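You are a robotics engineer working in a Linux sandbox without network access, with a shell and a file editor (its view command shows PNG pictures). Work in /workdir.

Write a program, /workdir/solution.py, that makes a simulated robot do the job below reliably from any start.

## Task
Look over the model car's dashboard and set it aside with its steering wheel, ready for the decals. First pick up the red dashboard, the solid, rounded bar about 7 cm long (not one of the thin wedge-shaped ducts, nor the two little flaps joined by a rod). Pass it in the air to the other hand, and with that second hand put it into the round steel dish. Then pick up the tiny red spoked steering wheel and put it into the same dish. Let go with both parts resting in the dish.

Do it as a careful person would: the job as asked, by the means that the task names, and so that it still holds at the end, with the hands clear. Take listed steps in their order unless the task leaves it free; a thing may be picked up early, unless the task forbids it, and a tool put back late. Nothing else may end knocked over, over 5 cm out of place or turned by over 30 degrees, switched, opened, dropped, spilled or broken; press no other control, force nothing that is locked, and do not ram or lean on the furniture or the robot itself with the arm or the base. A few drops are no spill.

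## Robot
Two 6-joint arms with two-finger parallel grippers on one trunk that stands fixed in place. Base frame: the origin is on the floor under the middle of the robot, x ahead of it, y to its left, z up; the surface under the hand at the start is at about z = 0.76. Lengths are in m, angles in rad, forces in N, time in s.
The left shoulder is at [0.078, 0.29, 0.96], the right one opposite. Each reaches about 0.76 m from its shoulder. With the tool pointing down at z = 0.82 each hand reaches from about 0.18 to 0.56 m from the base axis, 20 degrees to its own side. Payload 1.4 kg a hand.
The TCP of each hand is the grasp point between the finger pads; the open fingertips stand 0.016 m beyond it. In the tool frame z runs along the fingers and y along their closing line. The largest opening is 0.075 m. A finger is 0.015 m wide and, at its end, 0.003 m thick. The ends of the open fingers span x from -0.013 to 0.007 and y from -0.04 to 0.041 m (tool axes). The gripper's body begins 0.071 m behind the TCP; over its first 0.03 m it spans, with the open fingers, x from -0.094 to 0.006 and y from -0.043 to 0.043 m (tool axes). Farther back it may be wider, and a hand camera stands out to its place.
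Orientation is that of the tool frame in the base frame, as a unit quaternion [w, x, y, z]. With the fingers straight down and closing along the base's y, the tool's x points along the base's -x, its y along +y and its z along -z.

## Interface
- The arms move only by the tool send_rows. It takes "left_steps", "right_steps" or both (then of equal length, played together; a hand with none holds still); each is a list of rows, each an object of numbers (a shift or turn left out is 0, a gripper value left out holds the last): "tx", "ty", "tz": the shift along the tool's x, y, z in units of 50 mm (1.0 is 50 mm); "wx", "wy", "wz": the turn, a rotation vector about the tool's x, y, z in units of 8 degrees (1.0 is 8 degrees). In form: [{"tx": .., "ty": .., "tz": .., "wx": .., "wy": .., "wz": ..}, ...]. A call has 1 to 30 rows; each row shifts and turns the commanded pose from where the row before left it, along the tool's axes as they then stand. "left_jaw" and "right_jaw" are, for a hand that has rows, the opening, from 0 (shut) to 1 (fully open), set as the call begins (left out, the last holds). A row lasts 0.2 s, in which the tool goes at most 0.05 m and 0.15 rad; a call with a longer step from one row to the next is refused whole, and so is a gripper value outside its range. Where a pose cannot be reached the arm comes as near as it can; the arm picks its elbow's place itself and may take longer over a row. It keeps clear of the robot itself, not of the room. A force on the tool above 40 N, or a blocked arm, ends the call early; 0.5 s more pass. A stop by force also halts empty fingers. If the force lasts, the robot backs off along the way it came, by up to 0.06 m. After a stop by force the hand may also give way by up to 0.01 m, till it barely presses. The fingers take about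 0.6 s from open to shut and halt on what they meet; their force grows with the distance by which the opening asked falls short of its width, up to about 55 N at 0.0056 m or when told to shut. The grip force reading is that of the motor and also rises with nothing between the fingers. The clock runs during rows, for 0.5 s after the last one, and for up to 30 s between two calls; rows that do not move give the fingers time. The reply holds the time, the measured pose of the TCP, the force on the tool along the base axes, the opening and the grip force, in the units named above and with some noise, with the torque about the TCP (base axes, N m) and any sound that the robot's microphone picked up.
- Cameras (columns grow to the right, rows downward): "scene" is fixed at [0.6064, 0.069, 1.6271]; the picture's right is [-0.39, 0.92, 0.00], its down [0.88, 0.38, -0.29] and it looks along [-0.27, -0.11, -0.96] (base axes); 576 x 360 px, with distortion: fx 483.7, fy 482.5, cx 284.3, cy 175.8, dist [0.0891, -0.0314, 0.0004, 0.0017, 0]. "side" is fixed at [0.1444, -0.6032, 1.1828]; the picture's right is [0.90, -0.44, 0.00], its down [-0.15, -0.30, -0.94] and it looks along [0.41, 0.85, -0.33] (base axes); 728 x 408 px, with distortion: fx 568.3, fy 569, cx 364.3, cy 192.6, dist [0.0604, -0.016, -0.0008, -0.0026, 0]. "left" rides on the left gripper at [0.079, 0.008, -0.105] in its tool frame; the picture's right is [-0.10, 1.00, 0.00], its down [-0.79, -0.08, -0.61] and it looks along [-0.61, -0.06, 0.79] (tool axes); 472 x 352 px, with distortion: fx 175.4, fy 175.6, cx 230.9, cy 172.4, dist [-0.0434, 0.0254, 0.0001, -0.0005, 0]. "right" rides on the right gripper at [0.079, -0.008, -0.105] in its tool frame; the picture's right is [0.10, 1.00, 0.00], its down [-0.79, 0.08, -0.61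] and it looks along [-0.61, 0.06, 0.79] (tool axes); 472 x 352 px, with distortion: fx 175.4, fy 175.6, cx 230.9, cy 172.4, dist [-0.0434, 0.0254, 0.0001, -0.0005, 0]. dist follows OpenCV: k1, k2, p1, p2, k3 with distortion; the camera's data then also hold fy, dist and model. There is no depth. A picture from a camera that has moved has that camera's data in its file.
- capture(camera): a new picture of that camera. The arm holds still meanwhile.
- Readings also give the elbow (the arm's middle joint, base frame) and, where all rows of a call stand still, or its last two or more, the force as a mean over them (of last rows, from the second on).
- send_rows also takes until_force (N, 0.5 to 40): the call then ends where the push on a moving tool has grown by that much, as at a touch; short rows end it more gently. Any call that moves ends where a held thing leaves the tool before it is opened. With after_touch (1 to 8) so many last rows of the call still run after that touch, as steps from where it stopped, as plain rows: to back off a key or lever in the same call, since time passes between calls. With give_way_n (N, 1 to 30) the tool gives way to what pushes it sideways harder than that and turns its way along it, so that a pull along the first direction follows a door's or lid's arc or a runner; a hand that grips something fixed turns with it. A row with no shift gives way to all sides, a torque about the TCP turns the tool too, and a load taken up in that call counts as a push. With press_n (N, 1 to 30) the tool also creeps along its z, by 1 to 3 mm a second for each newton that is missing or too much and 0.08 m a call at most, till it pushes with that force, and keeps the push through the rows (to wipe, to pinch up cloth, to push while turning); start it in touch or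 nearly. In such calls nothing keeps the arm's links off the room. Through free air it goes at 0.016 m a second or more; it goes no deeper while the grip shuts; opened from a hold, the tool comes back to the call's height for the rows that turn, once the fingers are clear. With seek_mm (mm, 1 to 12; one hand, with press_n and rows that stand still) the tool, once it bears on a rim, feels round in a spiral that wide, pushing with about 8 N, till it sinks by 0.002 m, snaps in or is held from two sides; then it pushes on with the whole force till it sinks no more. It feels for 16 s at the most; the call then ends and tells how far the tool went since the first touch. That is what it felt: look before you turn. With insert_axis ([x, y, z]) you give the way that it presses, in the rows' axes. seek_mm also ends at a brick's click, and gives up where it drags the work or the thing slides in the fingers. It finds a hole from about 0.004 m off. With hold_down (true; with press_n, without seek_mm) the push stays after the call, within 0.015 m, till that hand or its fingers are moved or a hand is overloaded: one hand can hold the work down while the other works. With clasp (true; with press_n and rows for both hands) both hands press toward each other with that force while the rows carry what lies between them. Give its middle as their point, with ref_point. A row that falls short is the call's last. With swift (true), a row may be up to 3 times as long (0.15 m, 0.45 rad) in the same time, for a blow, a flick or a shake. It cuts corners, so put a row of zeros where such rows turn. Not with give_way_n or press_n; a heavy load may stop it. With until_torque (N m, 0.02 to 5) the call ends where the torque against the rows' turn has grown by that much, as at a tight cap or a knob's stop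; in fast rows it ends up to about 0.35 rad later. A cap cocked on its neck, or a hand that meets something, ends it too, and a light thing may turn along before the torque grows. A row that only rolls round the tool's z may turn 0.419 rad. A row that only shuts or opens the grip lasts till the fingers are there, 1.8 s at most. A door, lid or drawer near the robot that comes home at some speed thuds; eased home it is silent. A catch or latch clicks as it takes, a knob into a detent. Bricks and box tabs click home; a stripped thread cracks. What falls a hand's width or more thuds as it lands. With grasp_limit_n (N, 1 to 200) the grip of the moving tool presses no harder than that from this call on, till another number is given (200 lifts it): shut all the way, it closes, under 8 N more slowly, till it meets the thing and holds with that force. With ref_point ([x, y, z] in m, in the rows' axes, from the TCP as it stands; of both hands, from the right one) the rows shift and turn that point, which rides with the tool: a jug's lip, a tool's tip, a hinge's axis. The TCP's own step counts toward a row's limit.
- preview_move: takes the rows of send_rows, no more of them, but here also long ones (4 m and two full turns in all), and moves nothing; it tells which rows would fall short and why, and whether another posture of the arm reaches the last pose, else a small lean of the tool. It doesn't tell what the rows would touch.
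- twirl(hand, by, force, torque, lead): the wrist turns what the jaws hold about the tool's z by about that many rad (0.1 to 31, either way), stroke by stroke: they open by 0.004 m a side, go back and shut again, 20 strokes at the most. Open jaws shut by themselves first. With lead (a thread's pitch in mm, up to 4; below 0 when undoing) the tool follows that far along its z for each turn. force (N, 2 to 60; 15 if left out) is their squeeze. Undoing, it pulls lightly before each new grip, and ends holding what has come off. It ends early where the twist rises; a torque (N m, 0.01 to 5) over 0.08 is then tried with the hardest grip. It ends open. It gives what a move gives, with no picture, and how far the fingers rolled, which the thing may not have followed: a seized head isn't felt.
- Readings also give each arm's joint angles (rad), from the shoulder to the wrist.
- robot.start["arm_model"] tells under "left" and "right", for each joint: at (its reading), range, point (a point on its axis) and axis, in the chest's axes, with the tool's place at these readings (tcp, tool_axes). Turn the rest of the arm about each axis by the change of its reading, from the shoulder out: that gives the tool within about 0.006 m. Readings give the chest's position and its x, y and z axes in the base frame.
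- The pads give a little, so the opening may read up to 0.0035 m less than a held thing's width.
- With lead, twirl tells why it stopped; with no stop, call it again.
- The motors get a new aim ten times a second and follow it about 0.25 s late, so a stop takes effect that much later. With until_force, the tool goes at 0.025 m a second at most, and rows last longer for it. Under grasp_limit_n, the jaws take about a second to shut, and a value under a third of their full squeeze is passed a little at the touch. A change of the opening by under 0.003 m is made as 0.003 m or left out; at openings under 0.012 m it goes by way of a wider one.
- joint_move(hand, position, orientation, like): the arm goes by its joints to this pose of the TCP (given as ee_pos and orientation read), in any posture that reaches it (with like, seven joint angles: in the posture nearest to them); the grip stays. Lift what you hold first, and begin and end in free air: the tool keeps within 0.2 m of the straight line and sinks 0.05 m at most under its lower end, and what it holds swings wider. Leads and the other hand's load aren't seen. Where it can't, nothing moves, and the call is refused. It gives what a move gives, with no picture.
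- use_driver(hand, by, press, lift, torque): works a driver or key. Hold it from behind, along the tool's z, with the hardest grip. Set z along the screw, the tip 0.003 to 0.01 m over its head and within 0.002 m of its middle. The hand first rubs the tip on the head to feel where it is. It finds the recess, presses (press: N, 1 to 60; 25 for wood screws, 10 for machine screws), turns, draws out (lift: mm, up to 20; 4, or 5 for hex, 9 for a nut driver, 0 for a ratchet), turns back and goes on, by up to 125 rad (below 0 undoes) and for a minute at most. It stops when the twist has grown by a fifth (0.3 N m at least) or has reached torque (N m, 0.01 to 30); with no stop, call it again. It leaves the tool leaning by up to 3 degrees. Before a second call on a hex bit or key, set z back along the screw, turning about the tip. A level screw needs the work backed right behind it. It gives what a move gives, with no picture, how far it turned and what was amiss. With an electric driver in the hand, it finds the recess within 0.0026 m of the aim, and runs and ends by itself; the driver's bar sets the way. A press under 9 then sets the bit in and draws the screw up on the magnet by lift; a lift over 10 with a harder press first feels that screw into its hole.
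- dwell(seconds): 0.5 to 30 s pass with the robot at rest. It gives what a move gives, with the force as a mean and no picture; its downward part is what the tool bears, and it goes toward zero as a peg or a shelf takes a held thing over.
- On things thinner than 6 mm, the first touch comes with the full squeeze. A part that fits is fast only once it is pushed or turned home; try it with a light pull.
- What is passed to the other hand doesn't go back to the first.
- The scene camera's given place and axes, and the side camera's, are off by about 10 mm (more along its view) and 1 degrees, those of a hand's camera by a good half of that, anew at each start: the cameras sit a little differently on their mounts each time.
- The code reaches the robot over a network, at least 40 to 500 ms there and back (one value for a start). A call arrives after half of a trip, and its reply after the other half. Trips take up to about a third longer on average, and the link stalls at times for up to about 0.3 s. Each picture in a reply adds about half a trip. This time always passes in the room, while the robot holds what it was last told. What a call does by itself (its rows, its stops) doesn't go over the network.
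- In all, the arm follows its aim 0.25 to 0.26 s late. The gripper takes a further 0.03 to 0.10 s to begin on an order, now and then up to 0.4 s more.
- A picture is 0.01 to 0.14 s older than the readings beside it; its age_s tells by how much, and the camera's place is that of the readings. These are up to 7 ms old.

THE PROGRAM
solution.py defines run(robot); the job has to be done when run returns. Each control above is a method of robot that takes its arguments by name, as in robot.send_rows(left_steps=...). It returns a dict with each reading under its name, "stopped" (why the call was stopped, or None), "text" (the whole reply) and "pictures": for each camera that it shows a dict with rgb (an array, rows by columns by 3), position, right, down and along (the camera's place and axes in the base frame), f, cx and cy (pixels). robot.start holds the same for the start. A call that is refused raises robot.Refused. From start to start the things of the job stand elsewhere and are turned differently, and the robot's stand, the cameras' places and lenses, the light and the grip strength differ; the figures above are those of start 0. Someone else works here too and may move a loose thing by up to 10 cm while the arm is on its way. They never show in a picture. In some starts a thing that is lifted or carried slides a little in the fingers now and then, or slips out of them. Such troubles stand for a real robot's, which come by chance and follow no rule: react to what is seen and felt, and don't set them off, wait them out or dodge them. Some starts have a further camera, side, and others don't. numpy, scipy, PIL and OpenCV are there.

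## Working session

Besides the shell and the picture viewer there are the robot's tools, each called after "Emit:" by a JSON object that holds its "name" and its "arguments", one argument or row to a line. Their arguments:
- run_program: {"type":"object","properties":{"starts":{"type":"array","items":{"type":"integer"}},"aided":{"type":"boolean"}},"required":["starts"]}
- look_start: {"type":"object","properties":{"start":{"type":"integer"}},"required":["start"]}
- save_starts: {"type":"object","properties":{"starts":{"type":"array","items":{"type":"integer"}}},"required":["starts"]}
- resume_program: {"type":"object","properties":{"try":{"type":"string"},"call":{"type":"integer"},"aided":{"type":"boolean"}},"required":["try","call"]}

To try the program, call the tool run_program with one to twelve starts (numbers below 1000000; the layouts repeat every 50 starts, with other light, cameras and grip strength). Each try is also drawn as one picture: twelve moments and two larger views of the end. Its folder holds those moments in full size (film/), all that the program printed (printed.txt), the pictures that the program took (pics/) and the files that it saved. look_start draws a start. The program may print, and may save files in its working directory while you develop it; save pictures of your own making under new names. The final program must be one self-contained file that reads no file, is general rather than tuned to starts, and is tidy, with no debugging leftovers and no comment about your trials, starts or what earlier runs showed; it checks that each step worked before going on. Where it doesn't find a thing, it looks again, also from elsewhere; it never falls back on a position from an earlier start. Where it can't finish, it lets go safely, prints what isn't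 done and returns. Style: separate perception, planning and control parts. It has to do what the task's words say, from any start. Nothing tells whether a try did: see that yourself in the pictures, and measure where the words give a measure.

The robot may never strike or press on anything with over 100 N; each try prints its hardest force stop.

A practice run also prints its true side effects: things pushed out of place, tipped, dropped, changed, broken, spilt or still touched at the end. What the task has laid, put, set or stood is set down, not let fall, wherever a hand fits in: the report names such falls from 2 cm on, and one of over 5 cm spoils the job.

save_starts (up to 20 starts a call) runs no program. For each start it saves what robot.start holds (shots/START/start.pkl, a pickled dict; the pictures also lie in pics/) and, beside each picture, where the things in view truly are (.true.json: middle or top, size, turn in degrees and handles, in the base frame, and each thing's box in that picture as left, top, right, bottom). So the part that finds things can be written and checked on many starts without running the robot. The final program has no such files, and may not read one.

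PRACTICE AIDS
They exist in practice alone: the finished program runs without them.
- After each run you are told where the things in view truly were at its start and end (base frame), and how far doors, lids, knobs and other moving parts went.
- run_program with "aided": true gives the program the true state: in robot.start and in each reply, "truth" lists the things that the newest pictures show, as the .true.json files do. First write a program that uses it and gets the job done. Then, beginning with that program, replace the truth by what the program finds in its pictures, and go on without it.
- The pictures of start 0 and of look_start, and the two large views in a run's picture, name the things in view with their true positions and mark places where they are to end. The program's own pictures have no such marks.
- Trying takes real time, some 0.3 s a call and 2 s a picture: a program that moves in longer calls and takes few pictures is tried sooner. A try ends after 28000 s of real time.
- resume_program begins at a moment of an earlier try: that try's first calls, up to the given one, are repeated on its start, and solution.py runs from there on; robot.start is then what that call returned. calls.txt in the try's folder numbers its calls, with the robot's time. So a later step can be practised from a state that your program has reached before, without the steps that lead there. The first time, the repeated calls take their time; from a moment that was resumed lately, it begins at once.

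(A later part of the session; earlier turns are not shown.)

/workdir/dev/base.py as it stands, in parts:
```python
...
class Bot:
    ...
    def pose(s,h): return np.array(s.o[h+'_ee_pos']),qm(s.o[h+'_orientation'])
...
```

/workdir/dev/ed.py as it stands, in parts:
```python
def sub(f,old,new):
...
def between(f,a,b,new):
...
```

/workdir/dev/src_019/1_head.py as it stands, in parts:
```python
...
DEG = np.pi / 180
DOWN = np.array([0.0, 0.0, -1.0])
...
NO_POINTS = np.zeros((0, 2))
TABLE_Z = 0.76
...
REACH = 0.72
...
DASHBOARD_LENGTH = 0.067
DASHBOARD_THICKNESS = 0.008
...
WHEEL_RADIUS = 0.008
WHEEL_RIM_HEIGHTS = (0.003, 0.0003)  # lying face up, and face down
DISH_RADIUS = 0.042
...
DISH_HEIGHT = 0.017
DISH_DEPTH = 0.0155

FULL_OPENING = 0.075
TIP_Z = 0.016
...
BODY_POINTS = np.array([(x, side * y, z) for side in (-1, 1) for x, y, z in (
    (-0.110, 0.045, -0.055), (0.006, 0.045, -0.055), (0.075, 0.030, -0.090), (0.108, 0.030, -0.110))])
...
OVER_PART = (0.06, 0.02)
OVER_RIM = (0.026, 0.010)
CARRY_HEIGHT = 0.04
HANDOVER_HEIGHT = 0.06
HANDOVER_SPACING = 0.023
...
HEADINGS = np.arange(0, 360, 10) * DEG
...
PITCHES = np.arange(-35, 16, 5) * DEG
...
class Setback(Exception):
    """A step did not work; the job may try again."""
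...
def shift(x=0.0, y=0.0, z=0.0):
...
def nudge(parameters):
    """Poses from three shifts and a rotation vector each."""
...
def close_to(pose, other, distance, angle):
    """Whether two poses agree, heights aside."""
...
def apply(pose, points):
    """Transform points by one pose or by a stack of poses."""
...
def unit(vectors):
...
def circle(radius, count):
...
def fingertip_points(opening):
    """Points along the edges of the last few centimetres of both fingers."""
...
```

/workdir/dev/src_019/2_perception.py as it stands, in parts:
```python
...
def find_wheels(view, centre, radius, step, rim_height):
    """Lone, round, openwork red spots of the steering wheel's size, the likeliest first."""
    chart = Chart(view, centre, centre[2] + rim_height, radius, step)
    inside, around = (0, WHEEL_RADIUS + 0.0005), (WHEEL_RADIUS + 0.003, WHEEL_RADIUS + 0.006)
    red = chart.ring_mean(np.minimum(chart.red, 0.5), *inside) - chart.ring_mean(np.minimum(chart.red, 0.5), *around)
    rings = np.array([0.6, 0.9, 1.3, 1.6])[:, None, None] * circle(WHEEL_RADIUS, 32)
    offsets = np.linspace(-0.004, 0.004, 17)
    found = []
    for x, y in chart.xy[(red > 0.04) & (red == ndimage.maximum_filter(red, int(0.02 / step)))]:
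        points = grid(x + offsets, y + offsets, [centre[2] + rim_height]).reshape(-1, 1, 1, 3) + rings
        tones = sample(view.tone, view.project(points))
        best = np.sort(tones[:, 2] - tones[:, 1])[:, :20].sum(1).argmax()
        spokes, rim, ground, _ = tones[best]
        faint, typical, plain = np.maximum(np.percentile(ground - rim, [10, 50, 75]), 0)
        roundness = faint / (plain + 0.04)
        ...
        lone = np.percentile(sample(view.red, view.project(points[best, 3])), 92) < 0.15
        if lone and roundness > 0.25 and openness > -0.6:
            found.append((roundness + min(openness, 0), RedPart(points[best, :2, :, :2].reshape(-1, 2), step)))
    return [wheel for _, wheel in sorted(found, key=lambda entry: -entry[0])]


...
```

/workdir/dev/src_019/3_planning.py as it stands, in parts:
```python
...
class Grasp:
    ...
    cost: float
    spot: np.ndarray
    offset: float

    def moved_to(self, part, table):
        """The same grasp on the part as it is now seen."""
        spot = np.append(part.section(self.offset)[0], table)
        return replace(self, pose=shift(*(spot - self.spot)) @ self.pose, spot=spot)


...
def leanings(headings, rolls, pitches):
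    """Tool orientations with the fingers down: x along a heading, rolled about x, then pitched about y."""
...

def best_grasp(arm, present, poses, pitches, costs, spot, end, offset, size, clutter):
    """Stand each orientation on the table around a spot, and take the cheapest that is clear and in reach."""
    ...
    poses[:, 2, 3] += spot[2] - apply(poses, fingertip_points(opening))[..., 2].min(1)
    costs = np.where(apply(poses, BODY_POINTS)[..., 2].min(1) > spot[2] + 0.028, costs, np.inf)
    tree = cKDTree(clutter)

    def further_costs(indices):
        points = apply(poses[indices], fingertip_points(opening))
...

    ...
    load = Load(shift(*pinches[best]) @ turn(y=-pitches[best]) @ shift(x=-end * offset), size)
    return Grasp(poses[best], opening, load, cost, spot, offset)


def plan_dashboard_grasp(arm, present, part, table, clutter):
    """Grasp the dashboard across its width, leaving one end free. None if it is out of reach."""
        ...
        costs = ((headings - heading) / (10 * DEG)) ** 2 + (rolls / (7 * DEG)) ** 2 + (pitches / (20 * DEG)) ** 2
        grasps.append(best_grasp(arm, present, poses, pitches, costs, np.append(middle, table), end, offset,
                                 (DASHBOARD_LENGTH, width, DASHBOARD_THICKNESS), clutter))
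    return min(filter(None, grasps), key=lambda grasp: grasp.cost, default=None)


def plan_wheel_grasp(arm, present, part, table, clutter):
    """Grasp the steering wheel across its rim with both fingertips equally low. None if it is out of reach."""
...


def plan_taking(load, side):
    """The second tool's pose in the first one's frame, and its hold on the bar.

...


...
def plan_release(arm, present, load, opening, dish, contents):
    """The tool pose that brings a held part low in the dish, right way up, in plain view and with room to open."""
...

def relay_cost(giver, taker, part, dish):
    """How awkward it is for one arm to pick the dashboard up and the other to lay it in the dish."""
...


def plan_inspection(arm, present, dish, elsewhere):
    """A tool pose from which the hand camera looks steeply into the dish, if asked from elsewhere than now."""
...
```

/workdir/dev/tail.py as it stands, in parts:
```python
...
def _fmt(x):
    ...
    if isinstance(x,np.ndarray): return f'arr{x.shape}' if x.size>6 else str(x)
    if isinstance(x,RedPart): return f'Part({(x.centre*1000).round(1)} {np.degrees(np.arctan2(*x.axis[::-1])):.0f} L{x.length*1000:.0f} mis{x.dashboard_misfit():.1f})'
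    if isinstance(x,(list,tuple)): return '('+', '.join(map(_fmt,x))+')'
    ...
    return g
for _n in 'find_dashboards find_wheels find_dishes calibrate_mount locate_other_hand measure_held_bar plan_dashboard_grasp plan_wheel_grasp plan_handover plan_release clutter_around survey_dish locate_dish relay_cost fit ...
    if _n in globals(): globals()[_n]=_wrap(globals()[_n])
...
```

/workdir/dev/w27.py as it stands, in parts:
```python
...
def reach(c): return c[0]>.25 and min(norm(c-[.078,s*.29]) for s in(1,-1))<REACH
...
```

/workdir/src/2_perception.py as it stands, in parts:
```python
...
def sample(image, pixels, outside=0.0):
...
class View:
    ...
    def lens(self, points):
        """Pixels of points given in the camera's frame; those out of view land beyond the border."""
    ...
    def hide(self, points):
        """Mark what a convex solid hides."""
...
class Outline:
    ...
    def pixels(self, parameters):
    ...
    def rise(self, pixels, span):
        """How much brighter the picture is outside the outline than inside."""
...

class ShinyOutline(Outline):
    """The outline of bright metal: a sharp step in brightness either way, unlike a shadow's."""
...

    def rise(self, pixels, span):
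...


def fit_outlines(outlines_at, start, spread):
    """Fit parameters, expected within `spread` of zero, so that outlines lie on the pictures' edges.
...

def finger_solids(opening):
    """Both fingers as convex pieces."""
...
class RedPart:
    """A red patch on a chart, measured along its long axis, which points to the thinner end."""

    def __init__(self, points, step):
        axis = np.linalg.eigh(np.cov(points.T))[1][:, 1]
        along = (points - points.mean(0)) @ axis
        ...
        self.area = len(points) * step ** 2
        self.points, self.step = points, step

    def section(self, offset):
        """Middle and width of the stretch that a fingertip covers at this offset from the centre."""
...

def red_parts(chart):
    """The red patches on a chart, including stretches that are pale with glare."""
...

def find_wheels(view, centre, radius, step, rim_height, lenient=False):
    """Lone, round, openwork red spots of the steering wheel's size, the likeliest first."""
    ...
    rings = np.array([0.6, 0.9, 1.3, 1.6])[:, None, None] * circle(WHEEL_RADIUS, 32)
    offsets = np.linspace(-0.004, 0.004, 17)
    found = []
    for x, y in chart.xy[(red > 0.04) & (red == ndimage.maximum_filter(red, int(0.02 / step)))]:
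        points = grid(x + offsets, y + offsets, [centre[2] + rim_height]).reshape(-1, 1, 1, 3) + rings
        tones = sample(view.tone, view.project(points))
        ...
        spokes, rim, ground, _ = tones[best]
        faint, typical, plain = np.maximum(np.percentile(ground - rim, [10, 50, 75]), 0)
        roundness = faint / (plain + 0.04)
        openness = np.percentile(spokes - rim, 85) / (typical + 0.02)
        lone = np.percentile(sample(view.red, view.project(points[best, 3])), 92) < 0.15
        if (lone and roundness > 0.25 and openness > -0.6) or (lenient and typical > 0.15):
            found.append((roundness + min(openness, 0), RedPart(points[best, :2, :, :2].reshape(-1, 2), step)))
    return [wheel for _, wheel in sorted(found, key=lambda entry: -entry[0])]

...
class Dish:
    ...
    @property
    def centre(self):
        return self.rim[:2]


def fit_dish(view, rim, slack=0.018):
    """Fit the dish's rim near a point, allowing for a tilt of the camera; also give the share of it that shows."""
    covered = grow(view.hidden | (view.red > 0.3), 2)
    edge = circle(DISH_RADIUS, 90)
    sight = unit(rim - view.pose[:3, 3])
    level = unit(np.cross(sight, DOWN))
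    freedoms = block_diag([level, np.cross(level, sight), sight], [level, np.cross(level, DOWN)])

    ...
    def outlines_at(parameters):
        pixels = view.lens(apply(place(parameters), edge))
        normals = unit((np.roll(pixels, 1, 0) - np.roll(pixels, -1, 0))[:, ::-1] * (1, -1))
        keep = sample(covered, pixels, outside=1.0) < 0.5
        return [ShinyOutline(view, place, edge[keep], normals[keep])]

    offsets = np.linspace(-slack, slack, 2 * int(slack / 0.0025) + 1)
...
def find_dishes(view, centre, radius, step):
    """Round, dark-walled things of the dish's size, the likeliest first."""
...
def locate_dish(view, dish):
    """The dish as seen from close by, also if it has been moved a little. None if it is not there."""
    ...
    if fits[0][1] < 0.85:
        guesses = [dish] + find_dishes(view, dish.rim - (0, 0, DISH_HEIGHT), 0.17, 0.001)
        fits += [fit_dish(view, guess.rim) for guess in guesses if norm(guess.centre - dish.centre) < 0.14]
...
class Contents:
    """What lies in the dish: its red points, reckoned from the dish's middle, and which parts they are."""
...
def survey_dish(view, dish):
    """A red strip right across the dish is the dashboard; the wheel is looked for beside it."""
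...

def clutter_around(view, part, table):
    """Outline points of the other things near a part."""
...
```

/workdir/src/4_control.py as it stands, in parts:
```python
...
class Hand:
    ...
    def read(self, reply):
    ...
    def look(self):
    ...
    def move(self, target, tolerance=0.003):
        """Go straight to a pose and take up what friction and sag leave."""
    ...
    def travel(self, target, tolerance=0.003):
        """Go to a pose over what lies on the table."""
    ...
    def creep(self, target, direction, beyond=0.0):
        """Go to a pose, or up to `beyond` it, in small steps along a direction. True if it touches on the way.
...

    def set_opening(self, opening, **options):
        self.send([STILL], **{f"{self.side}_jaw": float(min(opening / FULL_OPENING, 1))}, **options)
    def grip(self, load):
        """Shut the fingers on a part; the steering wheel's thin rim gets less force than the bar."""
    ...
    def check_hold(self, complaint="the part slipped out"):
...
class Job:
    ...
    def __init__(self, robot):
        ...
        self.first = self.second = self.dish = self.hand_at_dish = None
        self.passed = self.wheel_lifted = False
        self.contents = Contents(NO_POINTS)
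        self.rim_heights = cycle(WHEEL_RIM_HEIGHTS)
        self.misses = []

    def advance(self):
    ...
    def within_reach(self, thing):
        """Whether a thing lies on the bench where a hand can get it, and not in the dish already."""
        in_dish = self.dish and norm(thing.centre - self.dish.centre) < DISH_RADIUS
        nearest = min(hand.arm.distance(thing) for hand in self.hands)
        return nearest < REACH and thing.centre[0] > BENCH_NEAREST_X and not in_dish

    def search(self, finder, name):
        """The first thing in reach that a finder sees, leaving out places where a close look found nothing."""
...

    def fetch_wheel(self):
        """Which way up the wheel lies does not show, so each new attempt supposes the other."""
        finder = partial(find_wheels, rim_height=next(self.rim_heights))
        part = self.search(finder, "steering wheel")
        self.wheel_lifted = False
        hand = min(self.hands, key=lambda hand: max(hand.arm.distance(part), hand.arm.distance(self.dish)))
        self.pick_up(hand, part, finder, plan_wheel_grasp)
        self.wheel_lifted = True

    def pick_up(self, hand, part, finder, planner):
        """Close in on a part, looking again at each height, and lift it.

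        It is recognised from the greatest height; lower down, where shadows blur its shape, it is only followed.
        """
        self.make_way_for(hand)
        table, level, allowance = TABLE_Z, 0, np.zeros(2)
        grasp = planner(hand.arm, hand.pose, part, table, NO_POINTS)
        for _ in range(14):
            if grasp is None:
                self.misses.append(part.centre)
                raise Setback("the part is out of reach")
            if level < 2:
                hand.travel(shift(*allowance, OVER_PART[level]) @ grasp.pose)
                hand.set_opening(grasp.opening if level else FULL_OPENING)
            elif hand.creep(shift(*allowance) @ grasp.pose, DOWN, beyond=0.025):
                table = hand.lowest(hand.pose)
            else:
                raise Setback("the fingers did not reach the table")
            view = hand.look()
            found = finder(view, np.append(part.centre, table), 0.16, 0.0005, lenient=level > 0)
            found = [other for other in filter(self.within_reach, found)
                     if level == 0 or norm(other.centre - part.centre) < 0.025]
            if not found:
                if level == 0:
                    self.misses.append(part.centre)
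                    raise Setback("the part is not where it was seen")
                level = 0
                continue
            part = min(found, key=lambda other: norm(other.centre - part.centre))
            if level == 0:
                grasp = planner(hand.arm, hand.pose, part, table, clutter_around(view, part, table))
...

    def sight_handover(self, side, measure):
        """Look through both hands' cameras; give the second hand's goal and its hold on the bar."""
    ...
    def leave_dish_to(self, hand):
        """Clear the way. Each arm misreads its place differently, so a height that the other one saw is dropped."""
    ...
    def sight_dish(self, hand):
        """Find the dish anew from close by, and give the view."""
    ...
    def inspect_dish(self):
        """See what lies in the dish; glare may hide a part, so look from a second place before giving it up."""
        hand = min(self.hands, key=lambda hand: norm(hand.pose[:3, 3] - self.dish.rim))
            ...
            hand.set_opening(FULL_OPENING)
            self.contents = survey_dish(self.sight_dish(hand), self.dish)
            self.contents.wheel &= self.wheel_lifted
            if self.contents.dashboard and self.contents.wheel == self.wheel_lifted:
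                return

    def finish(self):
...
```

```bash
cd /workdir && cp -r src dev/src_021 && python - <<'EOF'
exec(open('/workdir/dev/ed.py').read())
# ---- head
sub(1,'DISH_DEPTH = 0.0155\n','DISH_DEPTH = 0.0155\nBESIDE_DISH = 0.08\n')
sub(1,'OVER_RIM = (0.026, 0.010)\n','OVER_RIM = (0.026, 0.010)\nSLIDING_HEIGHT = 0.005\n')
# ---- perception
sub(2,'''    """A red patch on a chart, measured along its long axis, which points to the thinner end."""

    def __init__(self, points, step):
''','''    """A red patch on a chart, measured along its long axis, which points to the thinner end."""

    def __init__(self, points, step, up=-DOWN):
''')
sub(2,'        self.points, self.step = points, step\n\n    def section','        self.points, self.step, self.up = points, step, up\n\n    def section')
sub(2,'''def finger_solids(opening):''','''def ring_normals(pixels):
    """Outward normals of a closed round outline."""
    normals = unit((np.roll(pixels, 1, 0) - np.roll(pixels, -1, 0))[:, ::-1] * (1, -1))
    return normals * np.sign(np.sum(normals * (pixels - pixels.mean(0))))


def finger_solids(opening):''')
sub(2,'''        normals = unit((np.roll(pixels, 1, 0) - np.roll(pixels, -1, 0))[:, ::-1] * (1, -1))
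        keep = sample(covered, pixels, outside=1.0) < 0.5
        return [ShinyOutline(view, place, edge[keep], normals[keep])]
''','''        keep = sample(covered, pixels, outside=1.0) < 0.5
        return [ShinyOutline(view, place, edge[keep], ring_normals(pixels)[keep])]
''')
sub(2,'''def find_wheels(view''','''def wheel_axis(view, hub):
    """The wheel's axis, from the ellipse of its rim. It lies flat, so this shows how the hand truly leans."""
    edge = circle(WHEEL_RADIUS, 60)

    def place(parameters):
        return inv(view.pose) @ shift(*hub) @ nudge(parameters)

    def outlines_at(parameters):
        return [FineOutline(view, place, edge, ring_normals(view.lens(apply(place(parameters), edge))))]

    parameters, quality = fit_outlines(outlines_at, np.zeros(6), [0.02] * 3 + [4 * DEG] * 3)
    return nudge(parameters)[:3, 2] if quality > 0.9 else -DOWN


def find_wheels(view''')
sub(2,'''class ShinyOutline(Outline):''','''class FineOutline(Outline):
    """The outline of a thing that is only a few pixels across."""
    reaches = 2, 2, 1.5, 1.5


class ShinyOutline(Outline):''')
sub(2,'''    offsets = np.linspace(-0.004, 0.004, 17)
    found = []
''','''    offsets = np.linspace(-0.004, 0.004, 17)
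    spoilt = 35 if lenient else 10  # per cent of the rim
    found = []
''')
sub(2,'ground - rim, [10, 50, 75])','ground - rim, [spoilt, 50, 75])')
sub(2,'points[best, 3])), 92) < 0.15','points[best, 3])), 100 - 0.8 * spoilt) < 0.15')
sub(2,'''        if (lone and roundness > 0.25 and openness > -0.6) or (lenient and typical > 0.15):
            found.append((roundness + min(openness, 0), RedPart(points[best, :2, :, :2].reshape(-1, 2), step)))
''','''        if lone and roundness > 0.25 and openness > -0.6:
            wheel = points[best, :2].reshape(-1, 3)
            found.append((roundness + min(openness, 0), RedPart(wheel[:, :2], step, wheel_axis(view, wheel.mean(0)))))
''')
sub(2,'''    def centre(self):
        return self.rim[:2]
''','''    def centre(self):
        return self.rim[:2]

    @property
    def foot(self):
        return self.rim - (0, 0, DISH_HEIGHT)

    @property
    def edge(self):
        return self.rim + circle(DISH_RADIUS, 36)
''')
sub(2,'find_dishes(view, dish.rim - (0, 0, DISH_HEIGHT), 0.17, 0.001)','find_dishes(view, dish.foot, 0.17, 0.001)')
sub(2,'''def clutter_around(view, part, table):''','''def wheels_beside(view, dish):
    """Steering wheels that lie on the table close to the dish, in its shadow or partly under its rim."""
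    view.hide(dish.edge)
    wheels = find_wheels(view, dish.foot, BESIDE_DISH + 0.02, 0.0005, WHEEL_RIM_HEIGHTS[0], lenient=True)
    return [wheel for wheel in wheels if norm(wheel.centre - dish.centre) < BESIDE_DISH]


@dataclass
class Surroundings:
    """The dish, the table's height, and outline points of the other things near a part."""
    dish: Dish
    table: float
    clutter: np.ndarray


def clutter_around(view, part, table):''')
# ---- planning
sub(3,'''    spot: np.ndarray
    offset: float
''','''    spot: np.ndarray
    offset: float
    run_up: np.ndarray

    def station(self, level):
        """The poses on the way down: high over the part, low and clear of the dish, and on the table."""
        return shift(*((0, 0, OVER_PART[0]), self.run_up + (0, 0, OVER_PART[1]), (0, 0, 0))[level]) @ self.pose
''')
sub(3,'''def best_grasp(arm, present, poses, pitches, costs, spot, end, offset, size, clutter):''','''def rim_overlap(poses, opening, around):
    """How far the open fingers would reach past the dish's rim, with a margin."""
    points = apply(poses, fingertip_points(opening))
    overlaps = DISH_RADIUS + 0.005 - norm(points[..., :2] - around.dish.centre, axis=-1)
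    return np.max(overlaps, axis=1, where=points[..., 2] < around.table + DISH_HEIGHT + 0.003, initial=0)


def plan_run_up(pose, opening, around):
    """The shortest level shift, forward or back, that lets the fingers come down clear of the dish."""
    shifts = np.outer(sorted(range(-15, 16), key=abs), 0.004 * unit(pose[:3, 0] * (1, 1, 0)))
    return shifts[rim_overlap(np.array([shift(*offset) @ pose for offset in shifts]), opening, around).argmin()]


def best_grasp(arm, present, poses, pitches, costs, spot, end, offset, size, around):''')
sub(3,'''    costs = np.where(apply(poses, BODY_POINTS)[..., 2].min(1) > spot[2] + 0.028, costs, np.inf)
    tree = cKDTree(clutter)
''','''    costs = np.where(apply(poses, BODY_POINTS)[..., 2].min(1) > spot[2] + 0.028, costs, np.inf)
    costs += (rim_overlap(poses, opening, around) / 0.008) ** 2
    tree = cKDTree(around.clutter)
''')
sub(3,'cost, spot, offset)\n','cost, spot, offset, plan_run_up(poses[best], opening, around))\n')
sub(3,'def plan_dashboard_grasp(arm, present, part, table, clutter):','def plan_dashboard_grasp(arm, present, part, around):')
sub(3,'''np.append(middle, table), end, offset,
                                 (DASHBOARD_LENGTH, width, DASHBOARD_THICKNESS), clutter))''','''np.append(middle, around.table), end, offset,
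                                 (DASHBOARD_LENGTH, width, DASHBOARD_THICKNESS), around))''')
between(3,'def plan_wheel_grasp','def plan_taking','''def plan_wheel_grasp(arm, present, part, around):
    """Grasp the steering wheel across its rim with both fingertips equally low. None if it is out of reach."""
    poses, (_, rolls, pitches) = leanings(HEADINGS, np.arange(-7.5, 8, 1.5) * DEG, PITCHES)
    costs = (poses[:, :3, 1] @ part.up / (1.5 * DEG)) ** 2 + (rolls / (6 * DEG)) ** 2 + (pitches / (10 * DEG)) ** 2
    return best_grasp(arm, present, poses, pitches, costs, np.append(part.centre, around.table), 1, 0.0,
                      (2 * WHEEL_RADIUS, 2 * WHEEL_RADIUS, 0.003), around)


''')
between(3,'def relay_cost','def plan_inspection','''def release_cost(arm, load, dish):
    return plan_release(arm, arm.tool, load, 0.015, dish, Contents(NO_POINTS))[1]


def relay_cost(giver, taker, part, dish):
    """How awkward it is for one arm to pick the dashboard up and the other to lay it in the dish."""
    grasp = plan_dashboard_grasp(giver, giver.tool, part, Surroundings(dish, TABLE_Z, NO_POINTS))
    side = np.sign(giver.points[0, 1])
    return grasp.cost + release_cost(taker, plan_taking(grasp.load, side)[1], dish) if grasp else np.inf


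def wheel_cost(arm, part, dish):
    """How awkward it is for an arm to pick the steering wheel up and lay it in the dish."""
    grasp = plan_wheel_grasp(arm, arm.tool, part, Surroundings(dish, TABLE_Z, NO_POINTS))
    return grasp.cost + release_cost(arm, grasp.load, dish) if grasp else np.inf


''')
# ---- control
sub(4,'''    def set_opening(self, opening, **options):''','''    def touch_down(self, target, run_up, part):
        """Set the open fingertips on the table around a part, and give the table's height there.

        Beside the dish they come down clear of it and slide in, easing it aside.
        """
        if run_up.any():
            self.move(shift(*run_up) @ shift(z=SLIDING_HEIGHT) @ target)
            self.move(shift(z=SLIDING_HEIGHT) @ target)
        if not self.creep(target, DOWN, beyond=0.025):
            raise Setback("the fingers did not reach the table")
        return np.min(apply(shift(*-part.centre) @ self.pose, fingertip_points(self.opening)) @ part.up) / part.up[2]

    def set_opening(self, opening, **options):''')
sub(4,'self.passed = self.wheel_lifted = False','self.passed = self.wheel_sought = self.wheel_lifted = False')
sub(4,'        self.misses = []\n','        self.misses, self.strays = [], []\n')
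between(4,'    def fetch_wheel','    def sight_handover','''    def fetch_wheel(self):
        """Which way up the wheel lies does not show, so each new attempt supposes the other."""
        finder = partial(find_wheels, rim_height=next(self.rim_heights))
        self.wheel_sought = True
        part = self.strays[0] if self.strays else self.search(finder, "steering wheel")
        self.wheel_lifted = False
        hand = min(self.hands, key=lambda hand: wheel_cost(hand.arm, part, self.dish))
        self.pick_up(hand, part, finder, plan_wheel_grasp)
        self.wheel_lifted = True

    def recognise(self, hand, part, finder, table):
        """Find a part from above, also if it has been moved, and note what surrounds it."""
        view = hand.look()
        dish = norm(part.centre - self.dish.centre) < BESIDE_DISH and locate_dish(view, self.dish)
        if dish:
            self.dish, table = dish, dish.foot[2]
            view.hide(dish.edge)
        found = finder(view, np.append(part.centre, table), 0.05 if dish else 0.16, 0.0005, lenient=bool(dish))
        seen = nearest(filter(self.within_reach, found), part, np.inf)
        if seen is None:
            self.misses.append(part.centre)
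            raise Setback("the part is not where it was seen")
        return seen, Surroundings(self.dish, table, clutter_around(view, seen, table))

    def pick_up(self, hand, part, finder, planner):
        """Close in on a part, looking again at each height, and lift it.

        It is recognised from the greatest height; lower down, where shadows blur its shape, it is only followed.
        """
        self.leave_dish_to(hand)
        level, allowance, around = 0, np.zeros(2), Surroundings(self.dish, TABLE_Z, NO_POINTS)
        grasp = planner(hand.arm, hand.pose, part, around)
        for _ in range(14):
            if grasp is None:
                self.misses.append(part.centre)
                raise Setback("the part is out of reach")
            if level < 2:
                hand.travel(shift(*allowance) @ grasp.station(level))
                hand.set_opening(grasp.opening if level else FULL_OPENING)
            else:
                around.table = hand.touch_down(shift(*allowance) @ grasp.pose, grasp.run_up, part)
            if level == 0:
                part, around = self.recognise(hand, part, finder, around.table)
                grasp = planner(hand.arm, hand.pose, part, around)
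            else:
                found = finder(hand.look(), np.append(part.centre, around.table), 0.08, 0.0005, lenient=True)
                seen = nearest(found, part, 0.025)
                if seen is None:
                    level = 0
                    continue
                part, grasp = seen, grasp.moved_to(seen, around.table)
            if grasp is None or not close_to(hand.pose, grasp.station(level), 0.015, 20 * DEG):
                level = 0
            elif level < 2:
                level += close_to(hand.pose, shift(*allowance) @ grasp.station(1), 0.005, 10 * DEG) or level == 0
            elif np.all(np.abs((inv(hand.pose) @ grasp.pose)[:2, 3]) < (0.003, 0.005)):
                hand.grip(grasp.load)
                hand.rise(CARRY_HEIGHT + around.table - TABLE_Z)
                return hand.check_hold()
            else:
                level, allowance = 1, allowance + np.clip((grasp.pose - hand.pose)[:2, 3] / 2, -0.003, 0.003)
        raise Setback("the fingers could not be set around the part")

''')
sub(4,'0.05 if dish else 0.16','0.07 if dish else 0.16')
sub(4,'''        in_dish = self.dish and norm(thing.centre - self.dish.centre) < DISH_RADIUS
        nearest = min(hand.arm.distance(thing) for hand in self.hands)
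        return nearest < REACH''','''        in_dish = self.dish and norm(thing.centre - self.dish.centre) < DISH_RADIUS - 0.005
        distance = min(hand.arm.distance(thing) for hand in self.hands)
        return distance < REACH''')
sub(2,'''def red_parts(chart):''','''def nearest(parts, expected, limit):
    """The part nearest to where it is expected, or None if there is none within the limit."""
    parts = sorted(parts, key=lambda part: norm(part.centre - expected.centre))
    return parts[0] if parts and norm(parts[0].centre - expected.centre) < limit else None


def red_parts(chart):''')
sub(4,'''            self.contents = survey_dish(self.sight_dish(hand), self.dish)
            self.contents.wheel &= self.wheel_lifted
            if self.contents.dashboard and self.contents.wheel == self.wheel_lifted:
                return
''','''            view = self.sight_dish(hand)
            self.contents = survey_dish(view, self.dish)
            self.contents.wheel &= self.wheel_lifted
            self.strays = [] if self.contents.wheel else wheels_beside(view, self.dish)
            if self.contents.dashboard and (self.contents.wheel or self.strays or not self.wheel_sought):
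                return
''')
sub(4,'"""See what lies in the dish; glare may hide a part, so look from a second place before giving it up."""','"""See what lies in and beside the dish; glare may hide a part, so if one is missing look a second time."""')
EOF
cat dev/ed.py; grep -n '^def \|^class ' src/3_planning.py | tr '\n' ' ' | cut -c1-1500; echo; awk 'length>120' src/*.py; sed -i 's/relay_cost fit_fingers/relay_cost wheel_cost wheels_beside fit_fingers/; s/mis{x.dashboard_misfit():.1f})/mis{x.dashboard_misfit():.1f} up{np.degrees(x.up[:2]).round(1)})/' dev/tail.py; sh dev/build.sh
```

```text
def sub(f,old,new):
    p='/workdir/src/'+{1:'1_head.py',2:'2_perception.py',3:'3_planning.py',4:'4_control.py'}[f]; s=open(p).read()
    assert s.count(old)==1,(s.count(old),old); open(p,'w').write(s.replace(old,new))
def between(f,a,b,new):
    p='/workdir/src/'+{1:'1_head.py',2:'2_perception.py',3:'3_planning.py',4:'4_control.py'}[f]; s=open(p).read()
    assert s.count(a)==1,(s.count(a),a); i=s.index(a); j=s.index(b,i) if b else len(s); open(p,'w').write(s[:i]+new+s[j:])
6:class Arm: 74:class Load: 90:class Grasp: 110:def cheapest(costs, further_costs, batch=250): 122:def leanings(headings, rolls, pitches): 128:def turning_cost(poses, present): 133:def reach_cost(arm, poses): 137:def rim_overlap(poses, opening, around): 144:def plan_run_up(pose, opening, around): 150:def best_grasp(arm, present, poses, pitches, costs, spot, end, offset, size, around): 172:def plan_dashboard_grasp(arm, present, part, around): 186:def plan_wheel_grasp(arm, present, part, around): 194:def plan_taking(load, side): 210:def plan_handover(giver, taker, load): 229:def dish_surface(dish, contents, points): 239:def free_spots(contents): 250:def slant(poses, dish): 255:def plan_release(arm, present, load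, opening, dish, contents): 276:def release_cost(arm, load, dish): 280:def relay_cost(giver, taker, part, dish): 287:def wheel_cost(arm, part, dish): 293:def plan_inspection(arm, present, dish, elsewhere): 
```

```bash
cd /workdir && wc -l src/*.py && cat src/1_head.py && ls runs | tail -20
```

```text
  154 src/1_head.py
  504 src/2_perception.py
  301 src/3_planning.py
  475 src/4_control.py
 1434 total
"""Set a model car's dashboard and steering wheel aside in the steel dish.

One hand picks the dashboard up and passes it in the air to the other, which lays it in the
dish; the steering wheel is then laid beside it. The fixed cameras only tell roughly where
things are. Every grasp and release is aimed with the hand cameras, relative to the fingers.

Poses are 4x4 matrices; lengths are in m and angles in rad.
"""
from collections import Counter
from contextlib import suppress
from dataclasses import dataclass, replace
from functools import partial
from itertools import cycle

import cv2
import numpy as np
from numpy.linalg import inv, norm
from scipy import ndimage
from scipy.linalg import block_diag
from scipy.spatial import cKDTree
from scipy.spatial.transform import Rotation

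DEG = np.pi / 180
DOWN = np.array([0.0, 0.0, -1.0])
STILL = np.eye(4)
NO_POINTS = np.zeros((0, 2))
TABLE_Z = 0.76
BENCH_MIDDLE = np.array([0.5, 0.0, TABLE_Z])
BENCH_RADIUS = 0.48
BENCH_NEAREST_X = 0.25
REACH = 0.72
COARSEST_PIXEL = 0.0037

DASHBOARD_LENGTH = 0.067
DASHBOARD_THICKNESS = 0.008
DASHBOARD_WIDTHS = np.array([11.5, 18, 18, 13, 12.5, 11.5, 7.5, 5.5]) / 1000  # hood end first
WHEEL_RADIUS = 0.008
WHEEL_RIM_HEIGHTS = (0.003, 0.0003)  # lying face up, and face down
DISH_RADIUS = 0.042
DISH_FLOOR_RADIUS = 0.029
DISH_HEIGHT = 0.017
DISH_DEPTH = 0.0155
BESIDE_DISH = 0.08

FULL_OPENING = 0.075
TIP_Z = 0.016
FINGER_EDGE_X = 0.006
# Sections of a finger from tip to root, in tool axes: z, x of the sloping edge, and the
# thickness at the straight and at the sloping edge.
FINGER_SECTIONS = ((TIP_Z, -0.0050, 0.0027, 0.002), (-0.0114, -0.0293, 0.0075, 0.003),
                   (-0.035, -0.0502, 0.0172, 0.005), (-0.060, -0.0940, 0.0330, 0.015))
# The outermost corners of the fingers' roots and of the hand camera.
BODY_POINTS = np.array([(x, side * y, z) for side in (-1, 1) for x, y, z in (
    (-0.110, 0.045, -0.055), (0.006, 0.045, -0.055), (0.075, 0.030, -0.090), (0.108, 0.030, -0.110))])
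CAMERA_PLACE = (0.079, 0.0, -0.105)
PINCH_Z = 0.013
# How far each joint trails its aim before friction lets it move.
JOINT_LAG = np.array([0.2, 0.6, 0.25, 0.1, 0.2, 0.25]) * DEG

# Fingertip heights at which a hand stops to look on its way down.
OVER_PART = (0.06, 0.02)
OVER_RIM = (0.026, 0.010)
SLIDING_HEIGHT = 0.005
CARRY_HEIGHT = 0.04
HANDOVER_HEIGHT = 0.06
HANDOVER_SPACING = 0.023
STANDOFFS = (0.06, 0.03)
TAKING_OPENING = 0.034
FINGER_GAP = 0.011
RELEASE_GAP = 0.009
DASHBOARD_GRIP = 20
WHEEL_GRIP = 8
STEP_LIMIT = 30
REPEAT_LIMIT = 5
# The tool orientations from which plans are chosen.
HEADINGS = np.arange(0, 360, 10) * DEG
ROLLS = np.arange(-50, 51, 5) * DEG
PITCHES = np.arange(-35, 16, 5) * DEG
# Holds on the dashboard: the end left free (1 is the thin one), and the offset from its middle
# toward the thin end.
HOLDS = ((1, 0.0), (-1, 0.005))
# Places and headings from which the left hand looks over the bench; mirrored for the right.
LOOKOUTS = ((0.40, 0.15, -20 * DEG), (0.46, 0.02, -35 * DEG), (0.30, 0.05, -45 * DEG), (0.42, 0.32, 5 * DEG))


class Setback(Exception):
    """A step did not work; the job may try again."""


# --------------------------------------------------------------------------------------------
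# Geometry
# --------------------------------------------------------------------------------------------

def pose_of(axes=np.eye(3), origin=(0, 0, 0)):
    """A pose, or a stack of poses for a stack of axes."""
    pose = np.tile(np.eye(4), np.shape(axes)[:-2] + (1, 1))
    pose[..., :3, :3], pose[..., :3, 3] = axes, origin
    return pose


def shift(x=0.0, y=0.0, z=0.0):
    return pose_of(origin=(x, y, z))


def turn(x=0.0, y=0.0, z=0.0):
    return pose_of(cv2.Rodrigues(np.array([x, y, z], float))[0])


def nudge(parameters):
    """Poses from three shifts and a rotation vector each."""
    return pose_of(Rotation.from_rotvec(parameters[..., 3:]).as_matrix(), parameters[..., :3])


def rotation_vector(pose):
    return Rotation.from_matrix(pose[..., :3, :3]).as_rotvec()


def close_to(pose, other, distance, angle):
    """Whether two poses agree, heights aside."""
    return norm((pose - other)[:2, 3]) < distance and norm(rotation_vector(inv(pose) @ other)) < angle


def apply(pose, points):
    """Transform points by one pose or by a stack of poses."""
    return np.asarray(points) @ np.swapaxes(pose[..., :3, :3], -1, -2) + (
        pose[..., None, :3, 3] if pose.ndim > 2 else pose[:3, 3])


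def unit(vectors):
    return vectors / (norm(vectors, axis=-1, keepdims=True) + 1e-12)


def grid(*axes):
    return np.stack(np.meshgrid(*axes, indexing="ij"), -1)


def circle(radius, count):
    bearings = np.linspace(0, 2 * np.pi, count, endpoint=False)
    return radius * np.column_stack([np.cos(bearings), np.sin(bearings), np.zeros(count)])


def finger_sections(opening):
    """Corners of both fingers, indexed by finger, section and corner."""
    finger = np.array([[(FINGER_EDGE_X, 0, z), (FINGER_EDGE_X, straight, z), (x, sloping, z), (x, 0, z)]
                       for z, x, straight, sloping in FINGER_SECTIONS]) + (0, opening / 2, 0)
    return np.stack([finger, finger * (1, -1, 1)])


def fingertip_points(opening):
    """Points along the edges of the last few centimetres of both fingers."""
    sections = finger_sections(opening)
    return np.linspace(sections[:, 0], sections[:, 1], 8).reshape(-1, 3)


018_start106
018_start108
019_start20
019_start21
019_start22
019_start23
019_start24
019_start25
019_start26
019_start27
019_start28
019_start29
020_start23
020_start73
021_start123
021_start70
021_start72
021_start75
021_start76
021_start78
```

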